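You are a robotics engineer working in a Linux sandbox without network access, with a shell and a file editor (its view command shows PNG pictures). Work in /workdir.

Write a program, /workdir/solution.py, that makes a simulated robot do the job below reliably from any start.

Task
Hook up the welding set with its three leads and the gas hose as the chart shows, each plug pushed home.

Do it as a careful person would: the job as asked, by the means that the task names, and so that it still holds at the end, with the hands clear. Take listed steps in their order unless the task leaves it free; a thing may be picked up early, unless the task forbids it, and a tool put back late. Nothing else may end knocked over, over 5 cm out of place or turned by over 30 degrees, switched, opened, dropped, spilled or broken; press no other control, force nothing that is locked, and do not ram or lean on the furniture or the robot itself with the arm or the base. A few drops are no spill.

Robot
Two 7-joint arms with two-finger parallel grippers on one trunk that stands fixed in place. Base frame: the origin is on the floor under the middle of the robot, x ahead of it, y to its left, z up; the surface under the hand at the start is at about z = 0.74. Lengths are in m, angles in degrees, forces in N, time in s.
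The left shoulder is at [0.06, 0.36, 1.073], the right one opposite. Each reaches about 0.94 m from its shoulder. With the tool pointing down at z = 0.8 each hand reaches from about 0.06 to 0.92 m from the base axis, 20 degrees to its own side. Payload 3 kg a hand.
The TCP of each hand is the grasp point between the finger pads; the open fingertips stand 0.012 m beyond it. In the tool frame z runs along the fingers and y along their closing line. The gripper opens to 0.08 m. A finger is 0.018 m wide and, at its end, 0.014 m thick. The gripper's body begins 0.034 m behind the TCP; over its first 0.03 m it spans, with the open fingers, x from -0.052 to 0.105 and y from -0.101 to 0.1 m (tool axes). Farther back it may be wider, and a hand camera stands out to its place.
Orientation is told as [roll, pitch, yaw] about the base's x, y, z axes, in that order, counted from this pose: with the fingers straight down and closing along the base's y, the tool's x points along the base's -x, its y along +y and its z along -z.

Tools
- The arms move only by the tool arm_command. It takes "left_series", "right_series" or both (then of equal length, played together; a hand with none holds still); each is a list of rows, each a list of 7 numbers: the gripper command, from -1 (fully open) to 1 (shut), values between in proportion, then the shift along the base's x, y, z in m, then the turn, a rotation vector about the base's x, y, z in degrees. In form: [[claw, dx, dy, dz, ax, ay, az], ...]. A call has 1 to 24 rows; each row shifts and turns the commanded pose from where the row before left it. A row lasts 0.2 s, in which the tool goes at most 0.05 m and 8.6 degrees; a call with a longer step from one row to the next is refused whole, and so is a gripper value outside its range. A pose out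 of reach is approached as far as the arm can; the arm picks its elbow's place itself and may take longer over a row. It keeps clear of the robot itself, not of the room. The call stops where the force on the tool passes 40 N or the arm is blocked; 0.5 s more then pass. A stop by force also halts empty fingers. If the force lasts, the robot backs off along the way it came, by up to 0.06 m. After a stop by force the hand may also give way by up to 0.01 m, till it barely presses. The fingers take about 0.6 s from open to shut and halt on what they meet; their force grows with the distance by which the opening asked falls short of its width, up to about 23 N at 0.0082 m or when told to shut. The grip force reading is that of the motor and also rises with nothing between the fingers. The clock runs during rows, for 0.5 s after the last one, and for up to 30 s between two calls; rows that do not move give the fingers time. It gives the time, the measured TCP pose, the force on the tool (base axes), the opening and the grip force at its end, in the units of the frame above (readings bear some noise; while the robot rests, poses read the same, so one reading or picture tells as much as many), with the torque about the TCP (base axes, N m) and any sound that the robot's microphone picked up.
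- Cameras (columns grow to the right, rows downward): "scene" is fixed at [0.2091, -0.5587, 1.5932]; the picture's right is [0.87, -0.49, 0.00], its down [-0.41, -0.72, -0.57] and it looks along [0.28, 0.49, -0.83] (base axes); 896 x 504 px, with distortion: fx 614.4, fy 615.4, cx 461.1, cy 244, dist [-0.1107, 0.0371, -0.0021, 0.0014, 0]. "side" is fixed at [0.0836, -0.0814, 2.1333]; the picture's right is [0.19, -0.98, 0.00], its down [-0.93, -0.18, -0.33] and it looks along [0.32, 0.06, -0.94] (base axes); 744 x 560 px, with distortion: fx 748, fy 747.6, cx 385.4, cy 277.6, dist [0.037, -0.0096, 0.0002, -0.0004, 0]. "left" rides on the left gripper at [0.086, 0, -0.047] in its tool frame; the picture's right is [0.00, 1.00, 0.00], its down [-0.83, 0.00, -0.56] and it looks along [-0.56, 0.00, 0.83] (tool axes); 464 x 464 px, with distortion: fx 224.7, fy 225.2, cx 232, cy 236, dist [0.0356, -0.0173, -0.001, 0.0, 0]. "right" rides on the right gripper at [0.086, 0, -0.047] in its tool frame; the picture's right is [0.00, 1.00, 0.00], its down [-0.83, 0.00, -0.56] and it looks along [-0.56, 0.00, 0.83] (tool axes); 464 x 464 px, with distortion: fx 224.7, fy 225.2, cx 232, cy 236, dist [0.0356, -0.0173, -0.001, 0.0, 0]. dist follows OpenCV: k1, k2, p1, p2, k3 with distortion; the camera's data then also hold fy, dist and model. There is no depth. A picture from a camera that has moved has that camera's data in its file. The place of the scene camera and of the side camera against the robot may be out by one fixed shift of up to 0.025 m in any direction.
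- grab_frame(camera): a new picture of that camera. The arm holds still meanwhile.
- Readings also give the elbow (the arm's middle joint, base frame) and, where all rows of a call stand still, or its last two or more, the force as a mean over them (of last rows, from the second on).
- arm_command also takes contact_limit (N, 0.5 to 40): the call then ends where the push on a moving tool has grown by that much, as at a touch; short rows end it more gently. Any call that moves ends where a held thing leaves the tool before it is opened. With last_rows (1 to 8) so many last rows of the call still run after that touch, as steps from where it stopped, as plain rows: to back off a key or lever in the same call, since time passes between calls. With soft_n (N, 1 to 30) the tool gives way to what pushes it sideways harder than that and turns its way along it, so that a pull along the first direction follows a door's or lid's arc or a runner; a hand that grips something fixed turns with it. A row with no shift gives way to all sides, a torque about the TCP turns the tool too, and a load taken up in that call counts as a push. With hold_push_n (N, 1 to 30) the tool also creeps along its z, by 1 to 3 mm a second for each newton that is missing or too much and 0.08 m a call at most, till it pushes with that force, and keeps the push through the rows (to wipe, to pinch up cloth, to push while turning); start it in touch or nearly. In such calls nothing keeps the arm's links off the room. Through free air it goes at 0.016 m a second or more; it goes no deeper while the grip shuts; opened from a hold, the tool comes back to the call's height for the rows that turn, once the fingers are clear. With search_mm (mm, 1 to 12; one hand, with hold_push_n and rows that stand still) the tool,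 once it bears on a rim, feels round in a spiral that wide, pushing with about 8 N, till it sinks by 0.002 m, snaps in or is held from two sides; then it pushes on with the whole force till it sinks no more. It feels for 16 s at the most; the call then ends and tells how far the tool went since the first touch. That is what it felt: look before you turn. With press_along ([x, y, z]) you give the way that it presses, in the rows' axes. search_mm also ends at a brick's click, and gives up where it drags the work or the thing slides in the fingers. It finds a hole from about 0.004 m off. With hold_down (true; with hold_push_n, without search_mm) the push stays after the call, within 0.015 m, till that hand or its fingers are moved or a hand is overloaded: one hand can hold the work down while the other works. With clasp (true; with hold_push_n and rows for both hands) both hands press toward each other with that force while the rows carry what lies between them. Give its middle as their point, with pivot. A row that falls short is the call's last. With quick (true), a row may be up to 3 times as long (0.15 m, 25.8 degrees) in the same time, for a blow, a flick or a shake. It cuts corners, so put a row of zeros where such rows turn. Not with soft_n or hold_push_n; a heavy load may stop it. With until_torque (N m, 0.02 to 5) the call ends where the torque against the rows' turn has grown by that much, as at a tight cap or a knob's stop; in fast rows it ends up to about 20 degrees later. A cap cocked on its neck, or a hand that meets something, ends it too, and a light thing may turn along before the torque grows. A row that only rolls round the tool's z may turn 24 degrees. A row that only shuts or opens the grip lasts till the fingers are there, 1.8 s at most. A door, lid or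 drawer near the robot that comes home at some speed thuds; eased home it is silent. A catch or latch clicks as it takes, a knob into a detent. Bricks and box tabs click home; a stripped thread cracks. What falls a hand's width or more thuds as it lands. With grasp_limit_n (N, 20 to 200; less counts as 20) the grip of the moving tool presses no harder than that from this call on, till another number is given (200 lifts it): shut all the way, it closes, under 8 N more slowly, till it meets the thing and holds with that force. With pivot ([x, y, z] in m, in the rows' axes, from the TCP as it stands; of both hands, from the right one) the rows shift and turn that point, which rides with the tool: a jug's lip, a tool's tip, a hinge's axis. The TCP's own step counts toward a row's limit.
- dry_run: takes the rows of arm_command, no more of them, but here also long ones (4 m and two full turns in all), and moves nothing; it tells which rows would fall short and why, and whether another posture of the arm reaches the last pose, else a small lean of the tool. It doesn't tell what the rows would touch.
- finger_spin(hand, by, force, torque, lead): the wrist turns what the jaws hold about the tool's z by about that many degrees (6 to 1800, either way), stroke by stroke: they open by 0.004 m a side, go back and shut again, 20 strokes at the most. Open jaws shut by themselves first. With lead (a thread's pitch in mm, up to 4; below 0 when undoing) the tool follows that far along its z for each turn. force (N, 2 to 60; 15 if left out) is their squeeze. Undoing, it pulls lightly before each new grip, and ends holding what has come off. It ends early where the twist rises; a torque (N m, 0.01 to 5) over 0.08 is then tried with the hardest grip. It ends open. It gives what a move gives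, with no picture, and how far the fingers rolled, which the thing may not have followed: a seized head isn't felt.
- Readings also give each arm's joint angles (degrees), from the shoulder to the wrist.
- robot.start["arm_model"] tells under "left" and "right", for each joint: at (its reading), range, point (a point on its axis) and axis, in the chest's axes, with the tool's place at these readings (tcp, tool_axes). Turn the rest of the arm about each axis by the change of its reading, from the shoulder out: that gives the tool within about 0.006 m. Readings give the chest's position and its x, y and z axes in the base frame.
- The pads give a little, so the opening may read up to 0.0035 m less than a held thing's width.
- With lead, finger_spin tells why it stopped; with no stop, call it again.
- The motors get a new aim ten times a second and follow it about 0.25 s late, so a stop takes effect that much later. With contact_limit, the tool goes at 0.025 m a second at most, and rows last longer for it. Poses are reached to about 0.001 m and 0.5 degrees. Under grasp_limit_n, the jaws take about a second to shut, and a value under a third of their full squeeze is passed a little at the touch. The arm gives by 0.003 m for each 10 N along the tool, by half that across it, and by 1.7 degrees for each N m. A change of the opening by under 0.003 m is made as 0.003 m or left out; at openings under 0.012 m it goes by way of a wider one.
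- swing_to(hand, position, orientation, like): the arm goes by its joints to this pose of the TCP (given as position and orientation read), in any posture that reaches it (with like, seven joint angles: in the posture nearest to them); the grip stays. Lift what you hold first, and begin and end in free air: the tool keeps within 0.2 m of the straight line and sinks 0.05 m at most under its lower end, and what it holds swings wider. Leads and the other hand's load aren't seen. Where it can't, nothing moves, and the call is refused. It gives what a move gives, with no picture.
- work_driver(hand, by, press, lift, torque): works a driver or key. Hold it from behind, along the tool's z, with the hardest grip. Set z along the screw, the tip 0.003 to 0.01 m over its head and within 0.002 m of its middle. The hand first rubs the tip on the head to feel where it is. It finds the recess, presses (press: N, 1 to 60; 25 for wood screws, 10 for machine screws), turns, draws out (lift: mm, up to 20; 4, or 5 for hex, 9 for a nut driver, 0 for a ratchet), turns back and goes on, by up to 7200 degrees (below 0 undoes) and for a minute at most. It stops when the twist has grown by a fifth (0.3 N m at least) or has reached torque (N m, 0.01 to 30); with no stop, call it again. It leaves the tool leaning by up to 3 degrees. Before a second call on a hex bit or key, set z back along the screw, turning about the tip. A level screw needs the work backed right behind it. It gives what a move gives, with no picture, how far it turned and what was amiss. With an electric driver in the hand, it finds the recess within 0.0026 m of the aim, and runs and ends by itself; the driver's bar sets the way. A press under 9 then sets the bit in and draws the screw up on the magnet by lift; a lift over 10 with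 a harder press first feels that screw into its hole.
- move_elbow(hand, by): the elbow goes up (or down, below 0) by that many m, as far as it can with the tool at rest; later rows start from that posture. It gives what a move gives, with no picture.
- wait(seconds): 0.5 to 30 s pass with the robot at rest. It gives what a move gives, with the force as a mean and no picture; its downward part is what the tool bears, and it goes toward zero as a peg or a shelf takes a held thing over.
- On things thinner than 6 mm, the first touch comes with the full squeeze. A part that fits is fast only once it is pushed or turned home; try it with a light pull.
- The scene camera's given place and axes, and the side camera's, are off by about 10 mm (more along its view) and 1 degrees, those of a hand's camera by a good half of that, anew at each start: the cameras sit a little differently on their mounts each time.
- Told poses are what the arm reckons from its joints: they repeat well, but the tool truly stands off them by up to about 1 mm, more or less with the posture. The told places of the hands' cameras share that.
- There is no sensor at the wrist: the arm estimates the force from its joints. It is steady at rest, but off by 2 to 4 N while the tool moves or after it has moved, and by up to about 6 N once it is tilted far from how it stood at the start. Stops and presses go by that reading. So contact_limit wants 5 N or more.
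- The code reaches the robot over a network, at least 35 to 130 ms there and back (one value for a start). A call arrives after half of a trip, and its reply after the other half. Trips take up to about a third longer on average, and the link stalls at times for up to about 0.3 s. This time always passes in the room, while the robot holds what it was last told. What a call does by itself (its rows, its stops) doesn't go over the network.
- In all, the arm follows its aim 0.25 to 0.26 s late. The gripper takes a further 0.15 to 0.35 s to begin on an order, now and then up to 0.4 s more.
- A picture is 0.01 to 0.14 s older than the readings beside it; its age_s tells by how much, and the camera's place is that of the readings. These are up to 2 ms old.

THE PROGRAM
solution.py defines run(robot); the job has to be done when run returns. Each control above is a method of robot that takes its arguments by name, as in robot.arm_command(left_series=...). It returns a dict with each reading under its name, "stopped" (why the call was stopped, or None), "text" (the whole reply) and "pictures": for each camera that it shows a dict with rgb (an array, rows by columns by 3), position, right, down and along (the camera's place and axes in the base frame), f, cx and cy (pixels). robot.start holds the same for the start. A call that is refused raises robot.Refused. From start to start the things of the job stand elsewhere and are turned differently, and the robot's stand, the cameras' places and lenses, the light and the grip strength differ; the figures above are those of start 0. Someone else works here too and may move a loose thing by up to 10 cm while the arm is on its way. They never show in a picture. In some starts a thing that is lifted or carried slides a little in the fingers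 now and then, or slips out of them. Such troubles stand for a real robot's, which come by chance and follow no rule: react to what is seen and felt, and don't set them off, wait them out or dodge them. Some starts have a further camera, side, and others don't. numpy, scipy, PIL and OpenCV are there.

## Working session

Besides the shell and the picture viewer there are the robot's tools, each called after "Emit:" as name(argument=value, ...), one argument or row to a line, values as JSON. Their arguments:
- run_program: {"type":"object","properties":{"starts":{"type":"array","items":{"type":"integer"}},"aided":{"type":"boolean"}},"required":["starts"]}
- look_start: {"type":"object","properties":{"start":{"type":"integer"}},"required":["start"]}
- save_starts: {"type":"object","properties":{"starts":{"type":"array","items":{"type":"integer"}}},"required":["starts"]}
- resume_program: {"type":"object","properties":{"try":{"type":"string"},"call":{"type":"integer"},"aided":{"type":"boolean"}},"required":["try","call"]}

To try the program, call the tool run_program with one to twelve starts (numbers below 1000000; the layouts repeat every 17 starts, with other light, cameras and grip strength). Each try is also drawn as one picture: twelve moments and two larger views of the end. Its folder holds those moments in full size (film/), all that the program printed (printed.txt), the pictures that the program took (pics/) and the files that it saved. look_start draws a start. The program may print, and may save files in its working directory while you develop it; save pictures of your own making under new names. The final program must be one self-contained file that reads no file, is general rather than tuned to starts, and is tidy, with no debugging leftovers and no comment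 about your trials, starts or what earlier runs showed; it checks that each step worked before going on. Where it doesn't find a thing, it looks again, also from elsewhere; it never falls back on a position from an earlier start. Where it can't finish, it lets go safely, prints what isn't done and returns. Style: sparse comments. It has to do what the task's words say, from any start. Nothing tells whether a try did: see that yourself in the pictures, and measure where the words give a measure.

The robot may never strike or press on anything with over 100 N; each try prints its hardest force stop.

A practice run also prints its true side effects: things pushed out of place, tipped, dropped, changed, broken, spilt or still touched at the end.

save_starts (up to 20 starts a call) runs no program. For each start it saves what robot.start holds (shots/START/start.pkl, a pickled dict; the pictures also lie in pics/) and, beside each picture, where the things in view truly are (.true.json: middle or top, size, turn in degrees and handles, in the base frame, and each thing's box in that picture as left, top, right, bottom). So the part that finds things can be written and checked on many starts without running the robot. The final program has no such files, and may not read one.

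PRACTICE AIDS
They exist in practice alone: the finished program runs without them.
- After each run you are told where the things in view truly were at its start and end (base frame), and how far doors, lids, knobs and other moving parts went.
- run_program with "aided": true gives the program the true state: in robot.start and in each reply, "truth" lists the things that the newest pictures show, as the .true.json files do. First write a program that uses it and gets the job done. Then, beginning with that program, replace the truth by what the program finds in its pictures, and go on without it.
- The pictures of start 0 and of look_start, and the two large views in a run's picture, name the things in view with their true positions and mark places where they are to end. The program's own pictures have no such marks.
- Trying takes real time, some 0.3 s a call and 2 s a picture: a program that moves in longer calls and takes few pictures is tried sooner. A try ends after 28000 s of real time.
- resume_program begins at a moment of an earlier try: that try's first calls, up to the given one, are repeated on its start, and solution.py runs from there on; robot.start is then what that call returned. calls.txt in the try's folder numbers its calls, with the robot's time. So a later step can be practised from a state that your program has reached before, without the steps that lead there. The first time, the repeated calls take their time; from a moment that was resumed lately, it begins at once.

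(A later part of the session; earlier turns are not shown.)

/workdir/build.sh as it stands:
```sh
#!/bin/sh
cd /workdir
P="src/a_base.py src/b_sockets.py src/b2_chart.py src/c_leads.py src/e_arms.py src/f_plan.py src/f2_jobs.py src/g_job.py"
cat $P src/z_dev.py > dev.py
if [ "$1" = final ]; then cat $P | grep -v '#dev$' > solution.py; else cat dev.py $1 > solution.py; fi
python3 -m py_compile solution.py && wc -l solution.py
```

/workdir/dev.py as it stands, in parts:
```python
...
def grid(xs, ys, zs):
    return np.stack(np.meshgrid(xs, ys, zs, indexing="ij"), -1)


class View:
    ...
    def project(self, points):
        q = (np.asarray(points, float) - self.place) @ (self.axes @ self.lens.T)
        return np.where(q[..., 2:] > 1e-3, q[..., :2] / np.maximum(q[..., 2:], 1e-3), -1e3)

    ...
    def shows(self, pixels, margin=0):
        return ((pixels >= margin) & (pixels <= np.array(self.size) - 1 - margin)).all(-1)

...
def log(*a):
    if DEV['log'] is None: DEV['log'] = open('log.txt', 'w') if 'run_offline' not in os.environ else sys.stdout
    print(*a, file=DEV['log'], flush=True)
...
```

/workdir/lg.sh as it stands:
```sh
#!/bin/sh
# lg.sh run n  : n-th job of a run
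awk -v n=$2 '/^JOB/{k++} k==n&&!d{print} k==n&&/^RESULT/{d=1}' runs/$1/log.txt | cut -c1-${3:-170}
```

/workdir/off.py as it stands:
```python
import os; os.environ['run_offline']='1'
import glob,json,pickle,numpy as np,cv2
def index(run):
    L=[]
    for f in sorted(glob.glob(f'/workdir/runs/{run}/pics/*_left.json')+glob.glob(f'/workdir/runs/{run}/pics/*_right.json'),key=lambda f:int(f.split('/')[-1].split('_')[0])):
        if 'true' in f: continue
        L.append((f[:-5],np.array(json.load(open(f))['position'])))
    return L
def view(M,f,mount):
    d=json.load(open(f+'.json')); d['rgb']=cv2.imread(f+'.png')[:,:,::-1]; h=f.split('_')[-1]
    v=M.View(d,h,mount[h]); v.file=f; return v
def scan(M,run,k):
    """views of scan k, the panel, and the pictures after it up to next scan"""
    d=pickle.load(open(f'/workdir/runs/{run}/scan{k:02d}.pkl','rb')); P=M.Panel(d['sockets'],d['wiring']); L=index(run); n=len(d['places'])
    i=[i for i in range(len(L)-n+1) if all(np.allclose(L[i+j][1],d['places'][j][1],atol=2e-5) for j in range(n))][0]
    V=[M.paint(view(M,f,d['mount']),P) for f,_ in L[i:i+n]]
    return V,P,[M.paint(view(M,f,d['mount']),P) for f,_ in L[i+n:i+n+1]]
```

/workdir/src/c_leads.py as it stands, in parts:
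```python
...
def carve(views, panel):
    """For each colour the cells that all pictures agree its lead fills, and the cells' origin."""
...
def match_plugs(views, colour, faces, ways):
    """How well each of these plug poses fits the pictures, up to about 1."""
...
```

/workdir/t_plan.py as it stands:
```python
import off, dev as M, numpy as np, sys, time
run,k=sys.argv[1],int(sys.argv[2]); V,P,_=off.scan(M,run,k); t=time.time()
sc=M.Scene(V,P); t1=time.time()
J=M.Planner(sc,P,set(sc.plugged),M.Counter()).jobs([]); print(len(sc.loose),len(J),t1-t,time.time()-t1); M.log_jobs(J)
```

```bash
cd /workdir
cat > sm.sh <<'E'
#!/bin/sh
# sm.sh run-prefix : one line per job
for d in runs/$1*; do echo "== $d"; awk '/^JOB/{s=$0; sub(/^JOB /,"",s); e=""} /^  found/{f=$0; sub(/.*\[/,"[",f); e=e" f"f} /^  close/{if($2<0.45) e=e" close"$2} /from behind/{e=e" BEHIND"} /left the tool/{e=e" SLIP"} /passed its limit/{match($0,/at [0-9]+ N/); e=e" STOP"substr($0,RSTART+3,RLENGTH-5)} /changed by as much/{e=e" touch"} /^     t.*short/{e=e" SHORT"} /heard: [^s]/{match($0,/heard: [a-z ]+/); e=e" "substr($0,RSTART,RLENGTH)} /^RESULT/{gsub(/ +/," ",s); gsub(/ +/," ",e); sub(/ p0.0/,"",s); sub(/ twist 0/,"",s); sub(/ w 0.0[0-9]+/,"",s); sub(/ rise 0.003/,"",s); print ($3=="True"?"+ ":"- ") s e} /^END/{print}' $d/log.txt | cut -c1-${2:-175}; done
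E
chmod +x sm.sh; ./sm.sh 020
```

```text
== runs/020_start1
+ right red [0.6329 0.0057 0.7504] y-9 q0.95->5 cost -0.55 tilt 28 f[-4.7 1. 1.5]
+ left red [0.6376 0.0731 0.7504] y31 q0.92->2 cost -0.55 tilt 28 f[-3.4 -2.8 -0. ]
+ right blue [ 0.5952 -0.2395 0.7489] y23 q0.90->6 cost -0.21 tilt 28 f[-5.6 0.3 1.4]
- right blue [ 0.6392 -0.3461 0.7489] y-22 q0.88->7 cost -0.60 tilt 28 f[-7.1 1. -0.5] BEHIND
+ right SEAT 7 tilt 23 cost -0.85
+ left black [0.5809 0.2092 0.7504] y-4 q0.87->1 cost -0.15 tilt 28 f[-5.4 -2. 1.4]
+ left black [0.6086 0.3369 0.7504] y30 q0.89->0 cost -0.04 tilt 28 f[-5.3 -0.7 -1.7] SHORT
- right yellow [ 0.5348 -0.0655 0.7499] y-14 q0.76->4 cost -0.05 tilt 28 f[-10.2 -1.1 2.8]
- left yellow [0.6278 0.0576 0.7499] y5 p-20.8 q0.82->3 cost -0.06 tilt 28 f[-3.4 -0.6 2.7] BEHIND
+ right SEAT 3 tilt 28 cost -1.00
- right TUG yellow [ 0.6178 -0.0699 0.7499] y-18 q0.73->4 cost 0.77 tilt 20 at [ 0.501 -0.026 0.757] by [-0.048 -0.028 0.003] to yellow [ 0.5782 -0.0548 0.7499] y2 p0.0 q0.00
- left yellow [ 0.5357 -0.1037 0.7499] y-50 q0.76->4 cost 0.14 tilt 28 rise 0.034 f[-1.6 -0.6 1.7] BEHIND
+ right SEAT 4 tilt 23 cost -0.85
- left SEAT 1 tilt 28 cost -1.00
- left SEAT 2 tilt 28 cost -1.00 STOP43
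- right SEAT 2 tilt 28 cost 0.00 STOP41
- right SEAT 3 tilt 28 cost -1.00
- right SEAT 1 tilt 28 cost 0.00 STOP41
- left SEAT 3 tilt 23 cost 0.15
- left SEAT 1 tilt 23 cost 1.15
- left SEAT 2 tilt 23 cost 1.15 STOP42
- right SEAT 3 tilt 23 cost 1.15
- left SEAT 0 tilt 28 cost -1.00 STOP41
- left SEAT 0 tilt 23 cost 0.15
- left SEAT 0 tilt 18 cost 1.30
END [4, 5, 6, 7]
== runs/020_start10
- left red [0.4924 0.1346 0.7503] y-18 q0.95->5 cost -0.60 tilt 28 f[-4.1 1.4 1. ] BEHIND
+ right SEAT 5 tilt 28 cost -1.00
+ left red [0.5048 0.1764 0.7503] y40 q0.96->2 cost -0.60 tilt 28 f[-3. -2. -1.1]
+ left black [0.4889 0.3271 0.7503] y-13 q0.92->1 cost -0.19 tilt 28 f[-4.1 -0.5 1.2]
- left black [0.5171 0.4416 0.7503] y28 q0.95->0 cost -0.60 tilt 28 SHORT
+ left black [0.5171 0.4416 0.7503] y28 q0.95->0 cost -0.05 tilt 23 f[-3.7 2. -1.8]
+ right blue [ 0.4606 -0.2078 0.7488] y16 q0.87->7 cost 0.06 tilt 23 f[-6.8 0.5 0.2]
- right blue [ 0.4644 -0.0567 0.7488] y36 q0.87->6 cost -0.59 tilt 28 f[-5.4 1.6 1.9] BEHIND
- left SEAT 1 tilt 28 cost -1.00
- left SEAT 0 tilt 23 cost -0.85 STOP41
+ left SEAT 6 tilt 28 cost -1.00
+ left yellow [0.5299 0.0553 0.7498] y-24 q0.76->3 cost 0.14 tilt 28 f[-3.1 -1.7 0.8]
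- left TUG yellow [ 0.4882 -0.0424 0.7498] y-41 q0.88->4 cost 0.65 tilt 0 at [0.397 0.038 0.754] by [0. 0.055 0.003] to yellow [0.5164 0.0688 0.7498] y-11 p0.0 q0.00
+ left yellow [0.5179 0.0512 0.7498] y-15 q0.77->4 cost -0.28 tilt 23 f[-3.1 -1.8 1.2]
- left SEAT 1 tilt 23 cost 0.15
- left SEAT 0 tilt 18 cost 0.30
- right SEAT 1 tilt 28 cost 1.00 STOP40
- left SEAT 0 tilt 28 cost 1.00 STOP42
- left black [ 0.2679 -0.0189 0.7579] y94 p-0.9 q0.66->0 cost 28.07 tilt 12 twist -10 close-0.03
END [2, 3, 4, 5, 6, 7]
== runs/020_start11
+ right red [0.4204 0.0311 0.7508] y-15 q0.94->5 cost -0.60 tilt 28 f[-4.9 -0.5 -1.9]
- left red [0.441 0.0343 0.7508] y44 q0.92->2 cost -0.60 tilt 28 f[-12.3 -5. 0.3]
- left black [0.4985 0.2262 0.7508] y5 q0.88->1 cost -0.29 tilt 28 f[-3.9 0.1 -3.2] BEHIND
+ right SEAT 1 tilt 28 cost -1.00
+ left black [0.4759 0.3276 0.7508] y34 q0.92->0 cost -0.58 tilt 28 f[-3.1 1. -0.3]
- right red [0.4716 0.0213 0.7508] y31 q0.96->2 cost -0.20 tilt 28 f[-3.8 -1.1 -4. ] BEHIND
+ left SEAT 2 tilt 23 cost -0.85
- right yellow [ 0.4784 -0.0628 0.7503] y-10 q0.79->3 cost 0.01 tilt 23 f[-3. -0.2 3.1] BEHIND
+ left SEAT 3 tilt 28 cost -1.00
- left blue [ 0.3935 -0.2173 0.7493] y19 q0.93->6 cost 0.08 tilt 23 SLIP
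- right TUG yellow [ 0.4563 -0.1686 0.7503] y-31 q0.78->4 cost 0.64 tilt 0 at [ 0.341 -0.089 0.755] by [-0.015 0.026 0.003] to yellow [ 0.4656 -0.0743 0.7503] y-1 p0.0 q0.00
+ right yellow [ 0.4615 -0.1065 0.7503] y-16 q0.77->4 cost -0.33 tilt 28 f[-1.5 0.5 -1. ]
+ left blue [ 0.4277 -0.3152 0.7493] y19 q0.92->7 cost 0.81 tilt 23 twist -20 f[-8.9 1.7 1.6]
+ right blue [ 0.4189 -0.1822 0.7493] y44 q0.93->6 cost 0.75 tilt 23 twist 20 f[-8.6 -0.4 0.2]
END [0, 1, 2, 3, 4, 5, 6, 7]
== runs/020_start2
- right red [0.5401 0.0357 0.75 ] y-3 q0.96->5 cost -0.40 tilt 23 f[-13.7 4.6 2.4]
+ left red [ 0.5082 -0.0193 0.75 ] y12 q0.94->2 cost -0.41 tilt 28 f[-4.6 0.9 0.7]
- right blue [ 0.5129 -0.3508 0.7485] y-4 q0.84->7 cost -0.11 tilt 28 f[-5.3 0.6 2.6] BEHIND
+ right SEAT 7 tilt 23 cost -0.85
- right blue [ 0.529 -0.2294 0.7485] y16 q0.87->6 cost -0.60 tilt 28 SHORT SHORT
+ right blue [ 0.5291 -0.229 0.7485] y17 q0.87->6 cost -0.05 tilt 23 f[-5.3 0.9 2.1]
+ right black [0.4245 0.148 0.75 ] y4 q0.92->0 cost -0.25 tilt 28 f[-7.2 -0.3 -2.1]
- left TUG black [0.4377 0.0414 0.75 ] y-62 q0.90->1 cost 0.59 tilt 20 at [0.407 0.098 0.758] by [0.042 0.074 0.003] to black [0.5043 0.1378 0.75 ] y-32 p0.0 q0.00
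+ left black [0.5284 0.1233 0.75 ] y-19 q0.93->1 cost -0.40 tilt 28 f[-4.6 -0.7 1. ]
- right TUG red [ 0.499 -0.1219 0.75 ] y-43 q0.75->5 cost 1.04 tilt 0 at [ 0.401 -0.051 0.767] by [0.015 0.026 0.003] to red [ 0.5363 -0.0377 0.75 ] y-13 p0.0 q0.00
- left TUG red [ 0.5384 -0.0537 0.75 ] y-16 q0.73->5 cost 1.27 tilt 0 at [ 0.401 -0.027 0.769] by [ 0. -0.085 0.003] to red [ 0.5384 -0.1387 0.75 ] y-16 p0.0 q0.00
- right red [ 0.5259 -0.0771 0.75 ] y-22 q0.93->5 cost -0.15 tilt 28 f[-5.1 1.2 1.3] BEHIND
+ left SEAT 5 tilt 28 cost -1.00
- right yellow [ 0.5475 -0.0232 0.7495] y-4 q0.71->3 cost 0.35 tilt 28 f[-1.9 1.1 1.5] BEHIND
+ left SEAT 3 tilt 28 cost -1.00
+ right yellow [ 0.4539 -0.2069 0.7495] y-57 q0.84->4 cost -0.11 tilt 28 rise 0.034 f[-3.3 0.2 1.2]
END [0, 1, 2, 3, 4, 5, 6, 7]
```

```bash
cd /workdir; ./lg.sh 020_start10 1 200 | tail -14; ./lg.sh 020_start10 2 200;  ./lg.sh 020_start10 5 300; grep -A3 -E '^SCAN (8|9|12|13|14) ' runs/020_start10/log.txt | grep -v opt | cut -c1-250;  grep -A4 -E '^SCAN (13|14|22|23) ' runs/020_start1/log.txt | grep -v opt | cut -c1-250
```

```text
     t87.0 l [0.4595 0.1443 0.7578] [-0.1, -27.4, -18.0] F [-1.3, -1.7, 0.3] o 0.0196 27.0  
     t97.5 l [ 0.5194 -0.0182  0.795 ] [0.1, -28.5, -0.2] F [-0.3, -0.2, -1.4] o 0.0196 27.1  
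     t98.7 l [ 0.5235 -0.0199  0.7977] [-0.3, -28.0, 0.4] F [-0.9, -0.4, -0.7] o 0.0196 27.3  
     t116.3 l [ 0.5369 -0.0177  0.7983] [-0.1, -26.9, -0.2] F [-5.8, -12.6, -6.6] o 0.0196 27.1  ['the left tool went since the first touch: [0.0061, 0.0016, 0.0008]']
  found red left [-4.1  1.4  1. ]
     t117.7 l [ 0.5369 -0.0176  0.7984] [-0.1, -26.9, -0.3] F [-11.3, -12.7, -5.9] o 0.0196 27.1  
     t119.0 l [ 0.5369 -0.0176  0.7985] [0.0, -26.8, -0.4] F [-16.7, -10.4, -4.7] o 0.0196 27.0  
     t120.4 l [ 0.537  -0.0176  0.7986] [0.1, -26.7, -0.4] F [-22.3, -10.1, -3.8] o 0.0196 26.8  
  from behind
     t122.4 l [ 0.5369 -0.0177  0.7985] [0.0, -26.7, -0.4] F [-0.2, -1.7, 0.0] o 0.0276 0.1  
     t124.4 l [ 0.5175 -0.0125  0.7966] [0.0, -28.4, 0.9] F [0.1, -2.3, 0.3] o 0.0276 0.0  
     t126.0 l [ 0.5174 -0.0125  0.7966] [-0.1, -28.9, 1.0] F [-0.2, -1.7, 0.5] o 0.0336 0.0  
     t130.4 l [ 0.4885 -0.0133  0.8788] [-0.1, -28.9, 1.0] F [-0.7, -0.7, -0.6] o 0.0336 0.1  
RESULT 5 False
JOB right SEAT 5 tilt 28 cost -1.00
     t157.8 r [ 0.4766 -0.0189  0.8528] [0.3, -27.7, -0.4] F [0.0, 0.4, 1.1] o 0.0276 0.0  
     t160.2 r [ 0.4954 -0.0193  0.8167] [0.1, -28.2, 0.2] F [1.3, -0.3, 1.0] o 0.0276 0.1  
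     t162.0 r [ 0.5076 -0.0191  0.7943] [0.1, -28.2, -0.3] F [0.0, 0.4, 1.8] o 0.0276 0.0  
     t163.8 r [ 0.5076 -0.0192  0.7943] [0.1, -28.2, -0.3] F [0.0, 0.5, 1.8] o 0.0092 0.0  
     t165.2 r [ 0.5141 -0.0189  0.795 ] [-0.3, -27.7, 0.2] F [-0.5, 1.0, 0.5] o 0.0092 0.0  
     t166.5 r [ 0.5145 -0.0183  0.7947] [-0.3, -27.5, 0.3] F [-5.9, 0.5, 0.5] o 0.0092 0.1  
     t167.9 r [ 0.5148 -0.0184  0.7947] [-0.4, -27.3, 0.4] F [-13.0, 0.8, 0.0] o 0.0096 0.5  
     t169.3 r [ 0.5151 -0.0185  0.7941] [-0.4, -27.1, 0.4] F [-18.4, 0.0, 0.5] o 0.0096 0.9  
     t170.7 r [ 0.5158 -0.018   0.7942] [-0.5, -26.9, 0.4] F [-21.8, -0.5, 0.8] o 0.0096 1.1  
     t172.1 r [ 0.516  -0.0177  0.7939] [-0.5, -26.8, 0.4] F [-26.0, -1.0, 1.2] o 0.0096 0.8  
     t173.5 r [ 0.5196 -0.018   0.7941] [-0.5, -26.9, 0.3] F [-24.3, -1.9, 2.5] o 0.0098 1.7  ['heard: snap']
     t176.2 r [ 0.519  -0.0187  0.7941] [-0.5, -26.9, 0.3] F [0.5, 0.3, 0.1] o 0.0342 0.1  
     t180.6 r [ 0.5018 -0.0183  0.8788] [-0.1, -27.5, 0.1] F [-1.6, 0.6, -0.9] o 0.0342 0.1  
RESULT 5 True
JOB left black [0.5171 0.4416 0.7503] y28 p0.0 q0.95->0 cost -0.60 tilt 28 twist 0 w 0.040 rise 0.003
     t332.2 l [0.4604 0.411  0.8141] [-0.1, -27.8, 27.9] F [-1.0, -1.0, -0.2] o 0.04 0.0  
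  close 0.69
     t334.7 l [0.4753 0.4198 0.7798] [0.0, -27.8, 27.9] F [0.2, -1.7, 1.0] o 0.04 0.1  
     t336.4 l [0.4847 0.4237 0.7633] [0.4, -28.2, 27.7] F [0.2, -2.1, 0.3] o 0.04 0.1  ['left hand out of reach, approached as far as the arm can: row 6 (row 6: joint 6 at its end (1 is at the shoulder); short by 0.006 m and 0.0 degrees)']
     t337.8 l [0.4845 0.4238 0.7632] [0.4, -28.2, 27.7] F [0.3, -2.2, 0.4] o 0.04 0.0  
     t342.2 l [0.4606 0.4111 0.846 ] [0.4, -28.2, 27.7] F [-0.6, -1.7, -0.6] o 0.04 0.1  
RESULT 0 False
SCAN 8 t 557.4 plugged {0: [-1.1, 1.3, -0.1], 1: [-1.5, 1.3, 0.2], 2: [-0.8, 0.4, -1.5], 5: [-0.1, 0.1, -1.4], 6: [-5.4, 2.7, -0.0], 7: [-2.3, 1.0, 2.2]}
   loose yellow [ 0.4883 -0.0392  0.7498] y-23 p0.0 q0.84
   loose yellow [0.5302 0.0553 0.7498] y-23 p0.0 q0.78
--
SCAN 9 t 611.6 plugged {0: [-0.8, 1.2, -0.5], 1: [0.2, 1.6, -0.1], 2: [-0.7, 0.5, -1.2], 5: [-0.4, 0.1, -0.4], 6: [-5.6, 3.0, 1.0], 7: [-2.1, 1.5, 2.9]}
   loose yellow [ 0.4884 -0.0395  0.7498] y-23 p0.0 q0.86
   loose yellow [0.53   0.0548 0.7498] y-24 p0.0 q0.77
--
SCAN 12 t 777.6 plugged {2: [-1.1, 0.2, -1.4], 3: [0.4, -0.5, -3.1], 5: [-0.1, 0.2, -0.9], 6: [-2.1, 2.5, 0.3], 7: [-2.3, 1.2, 2.5]}
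   loose black [ 0.2733 -0.0282  0.7731] y83 p26.2 q0.65
   loose black [ 0.2711 -0.2144  0.7649] y-77 p43.6 q0.58
   loose yellow [ 0.4882 -0.0424  0.7498] y-41 p0.0 q0.88
--
SCAN 13 t 824.0 plugged {0: [-0.8, 1.3, 0.3], 1: [-0.1, 1.4, -0.4], 2: [-1.1, 0.2, -0.4], 3: [-0.3, -1.2, -3.6], 5: [-1.5, -0.1, -0.1], 6: [-2.3, 2.8, 0.2], 7: [-2.3, 1.4, 2.3]}
   loose yellow [0.5179 0.0512 0.7498] y-15 p0.0 q0.77
--
SCAN 14 t 888.0 plugged {1: [0.4, 1.8, 0.2], 2: [-1.0, 0.5, -1.6], 3: [-1.1, -1.1, -3.4], 4: [0.0, 2.2, -3.2], 5: [0.1, 0.3, -1.3], 6: [-2.3, 2.9, 0.6], 7: [-2.3, 1.0, 2.8]}
   loose black [ 0.2702 -0.0234  0.7635] y92 p4.4 q0.70
SCAN 13 t 901.0 plugged {0: [-1.2, -0.4, 4.2], 2: [0.9, -0.2, -3.8], 3: [-1.0, -2.7, -1.3], 4: [-2.4, -1.1, 0.7], 5: [-1.6, -0.8, 0.8], 6: [-2.8, 0.4, 1.5], 7: [-2.6, 2.1, 0.6]}
   loose black [ 0.376  -0.1864  0.783 ] y84 p28.6 q0.59
SCAN 14 t 921.5 plugged {0: [-1.2, -0.4, 2.0], 3: [1.5, -2.6, 0.8], 4: [-2.0, -1.7, 1.8], 5: [-1.7, -0.1, 1.6], 6: [-1.4, 1.1, 2.2], 7: [-2.2, 2.6, 2.4]}
   loose red [0.6346 0.1204 0.79  ] y175 p-4.3 q0.62
SCAN 15 t 940.3 plugged {0: [-0.7, -0.8, -1.9], 1: [-2.2, 0.8, -0.0], 2: [1.6, -0.4, -2.1], 3: [1.6, -2.0, -3.1], 4: [-2.5, -1.0, 2.3], 5: [-0.8, -0.6, 1.6], 6: [-2.7, 2.7, 0.9], 7: [-2.7, 1.1, 2.5]}
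--
SCAN 22 t 1340.9 plugged {0: [-0.5, -1.2, -1.0], 1: [0.1, 1.0, 0.9], 2: [1.2, 0.1, -1.7], 3: [1.4, -2.8, 0.6], 4: [-2.6, -1.9, 2.4], 5: [-1.1, 0.3, 0.4], 6: [-2.1, 3.0, 2.4], 7: [-2.6, 1.9, 1.9]}
   dry left []
   dry left []
--
SCAN 23 t 1395.7 plugged {0: [-0.1, -0.5, -1.7], 1: [2.2, 0.8, 2.1], 2: [1.9, 0.6, -1.6], 3: [-2.8, 0.2, -8.5], 4: [-2.2, -1.3, 2.4], 5: [-1.1, 0.4, -0.1], 6: [-2.0, 2.6, 1.7], 7: [-2.4, 2.2, 2.8]}
   dry right []
   dry right []
JOB right SEAT 3 tilt 23 cost 1.15
```

```bash
cd /workdir
python3 -c "
import cv2,numpy as np
L=[np.vstack([cv2.imread('runs/%s/scan%02d.jpg'%(r,k)),cv2.imread('runs/%s/hull%02d.png'%(r,k))]) for r,k in (('020_start10',12),('020_start1',13))]
cv2.imwrite('v/a.png',np.hstack(L))
"
```

```text
(no output)
```

View /workdir/v/a.png

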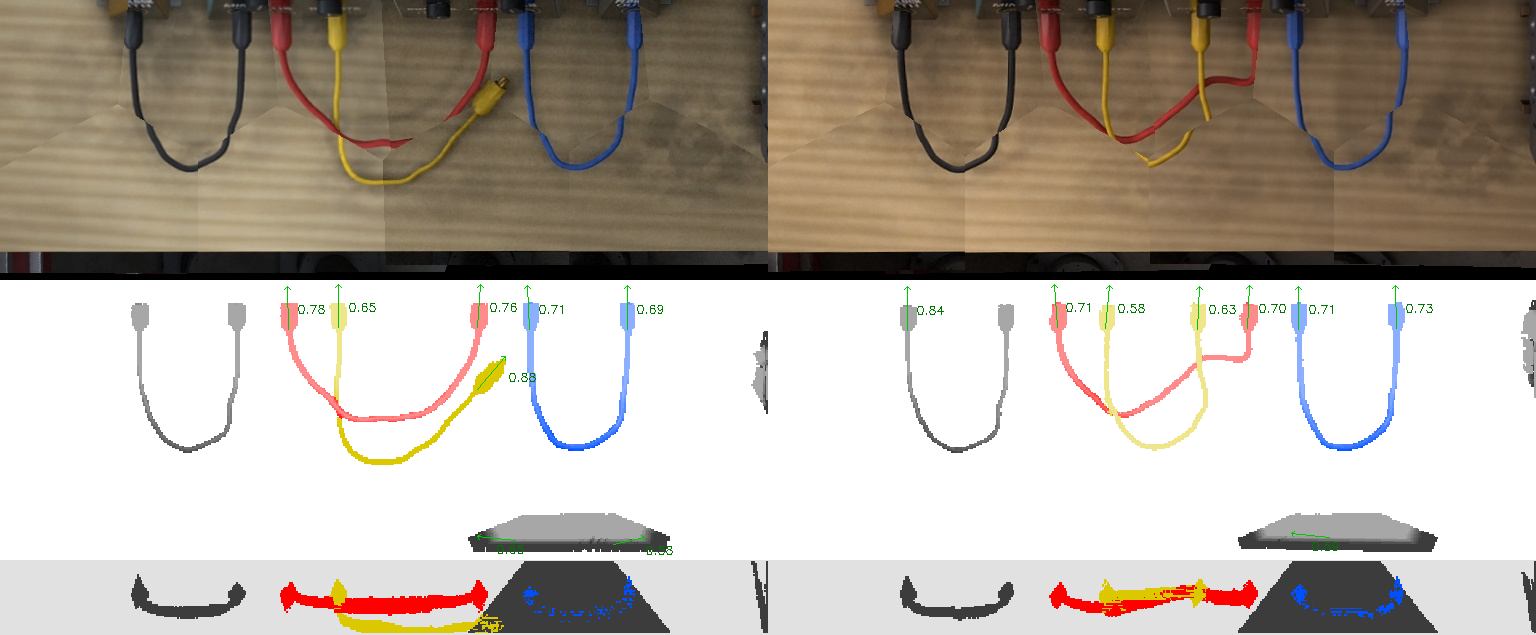

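```bash
cd /workdir; sed -i 's/(np.hypot(warm, cool) < 0.2) \& (ground_x < panel.x))/(np.hypot(warm, cool) < 0.2) \& (np.abs(ground_x - panel.x + 0.15) < 0.15))/' src/c_leads.py; ./build.sh; cat > t_sock.py <<'E'
import off, dev as M, numpy as np, sys, glob
for run in sys.argv[1:]:
    n=len(glob.glob(f'runs/{run}/scan*.pkl'))
    for k in range(0,n,2):
        try: V,P,_=off.scan(M,run,k)
        except Exception as e: print(run,k,e); continue
        cells,o=M.carve(V,P); out=[]
        for s,c in zip(P.sockets,P.wiring):
            pts=o+np.argwhere(cells[c])*M.CELL-s
            n=((np.abs(pts[:,0]+0.032)<0.008)&(np.hypot(pts[:,1],pts[:,2])<0.008)).sum()
            sh=M.grid(np.linspace(-0.008,0,5),np.linspace(-.003,.003,5),np.linspace(-.003,.003,3)).reshape(-1,3)
            q=M.match_plugs([v for v in V if v.shows(v.project(s-0.02*M.AHEAD))],c,s+sh,np.tile(M.AHEAD,(len(sh),1))).max()
            out.append('%3d/%.2f'%(n,q))
        print(run,'%2d'%k,' '.join(out),(o+np.argwhere(cells['black'])*M.CELL)[:,0].min().round(2))
E
python3 t_sock.py 020_start1 020_start2 020_start10
```

```text
1062 solution.py
020_start1  0   0/-0.09   0/-0.08   0/-0.05   0/-0.10   0/-0.10   0/-0.09   0/-0.09   0/-0.09 0.36
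020_start1  2   0/-0.09   0/-0.08 320/0.62   0/-0.09   0/-0.09 405/0.70   0/-0.09   0/-0.09 0.36
020_start1  4   0/-0.09   0/-0.08 311/0.61   0/-0.10   0/-0.10 405/0.70 386/0.62 383/0.72 0.35
020_start1  6   0/-0.09 351/0.65 307/0.60   0/-0.10   0/-0.09 406/0.69 386/0.64 345/0.62 0.36
020_start1  8 378/0.68 357/0.64 319/0.60   0/-0.06   0/-0.06 404/0.67 385/0.64 349/0.60 0.36
020_start1 10 376/0.70 358/0.65 304/0.58 368/0.49   0/-0.06 397/0.61 386/0.62 339/0.65 0.36
020_start1 12 374/0.72 362/0.64 313/0.58 366/0.49 358/0.64 403/0.62 387/0.60 355/0.61 0.36
020_start1 14 380/0.67 343/0.67 357/0.52 376/0.47 384/0.54 411/0.61 379/0.62 354/0.71 0.36
020_start1 16 351/0.71 320/0.75 334/0.66 364/0.49 385/0.56 398/0.65 391/0.59 368/0.67 0.36
020_start1 18 366/0.68 353/0.74 339/0.65 360/0.53 388/0.57 396/0.64 387/0.59 363/0.71 0.35
020_start1 20 368/0.73 359/0.62 337/0.66 358/0.50 380/0.60 404/0.71 390/0.56 356/0.64 0.35
020_start1 22 361/0.74 342/0.70 342/0.66 362/0.50 378/0.57 402/0.69 355/0.60 369/0.68 0.36
020_start1 24 359/0.75 342/0.72 347/0.66 365/0.50 387/0.58 402/0.65 390/0.58 371/0.64 0.35
020_start1 26 376/0.72 347/0.70 357/0.53 371/0.47 383/0.50 410/0.57 363/0.68 347/0.66 0.36
020_start1 28 363/0.75 339/0.69 367/0.55 379/0.51 382/0.52 411/0.57 350/0.64 357/0.71 0.36
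020_start2  0   0/-0.09   0/-0.07   0/-0.05   0/-0.07   0/-0.07   0/-0.08   0/-0.07   0/-0.09 0.26
020_start2  2   0/-0.09   0/-0.09 380/0.76   0/-0.09   0/-0.06   0/-0.08   0/-0.06   0/-0.09 0.26
020_start2  4   0/-0.09   0/-0.08 379/0.76   0/-0.08   0/-0.07   0/-0.08   0/-0.07 381/0.56 0.26
020_start2  6   0/-0.10   0/-0.08 380/0.73   0/-0.09   0/-0.06   0/-0.09 384/0.62 377/0.57 0.26
020_start2  8 400/0.80   0/-0.06 382/0.74   0/-0.08   0/-0.07   0/-0.08 383/0.63 374/0.58 0.26
020_start2 10 407/0.82 373/0.71 379/0.75   0/-0.02   0/-0.10   0/-0.08 384/0.67 376/0.57 0.26
020_start2 12 407/0.83 376/0.73 378/0.73   0/-0.01   0/-0.10 397/0.72 384/0.62 359/0.58 0.26
020_start2 14 405/0.83 368/0.71 375/0.73 392/0.59   0/-0.09 396/0.71 382/0.65 369/0.58 0.26
020_start2 16 406/0.82 373/0.75 374/0.73 387/0.54 407/0.59 397/0.68 384/0.63 370/0.58 0.26
020_start10  0   0/-0.07   0/-0.07   0/-0.03   0/-0.11   0/-0.09   0/-0.09   0/-0.09   0/-0.10 0.26
020_start10  2   0/-0.08   0/-0.08   0/-0.08   0/-0.09   0/-0.09 403/0.67   0/-0.09   0/-0.09 0.26
020_start10  4   0/-0.07 394/0.82 368/0.68   0/-0.11   0/-0.08 399/0.69   0/-0.09   0/-0.08 0.26
020_start10  6 371/0.73 394/0.86 367/0.70   0/-0.11   0/-0.07 396/0.68   0/-0.09   0/-0.08 0.26
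020_start10  8 372/0.75 393/0.86 367/0.70   0/-0.10   0/-0.08 396/0.68 406/0.68 394/0.60 0.26
020_start10 10 369/0.76 376/0.83 361/0.70   0/-0.11   0/-0.08 399/0.69 408/0.67 379/0.59 0.26
020_start10 12 367/0.75 383/0.86 362/0.68 387/0.56   0/-0.10 396/0.69 413/0.67 393/0.62 0.26
020_start10 14 378/0.76 377/0.84 359/0.70 384/0.53 396/0.60 399/0.65 407/0.65 391/0.62 0.26
020_start10 16 378/0.75 380/0.84 359/0.69 385/0.54 397/0.62 399/0.64 406/0.64 393/0.62 0.26
020_start10 18 381/0.75 368/0.73 369/0.68 369/0.61 405/0.54 398/0.64 414/0.65 394/0.66 0.26
020_start10 20 364/0.72 378/0.73 368/0.69 384/0.56 407/0.65 395/0.73 406/0.62 394/0.76 0.26
020_start10 22 374/0.77 376/0.80 361/0.70 385/0.55 405/0.59 397/0.66 409/0.65 390/0.61 0.26
```

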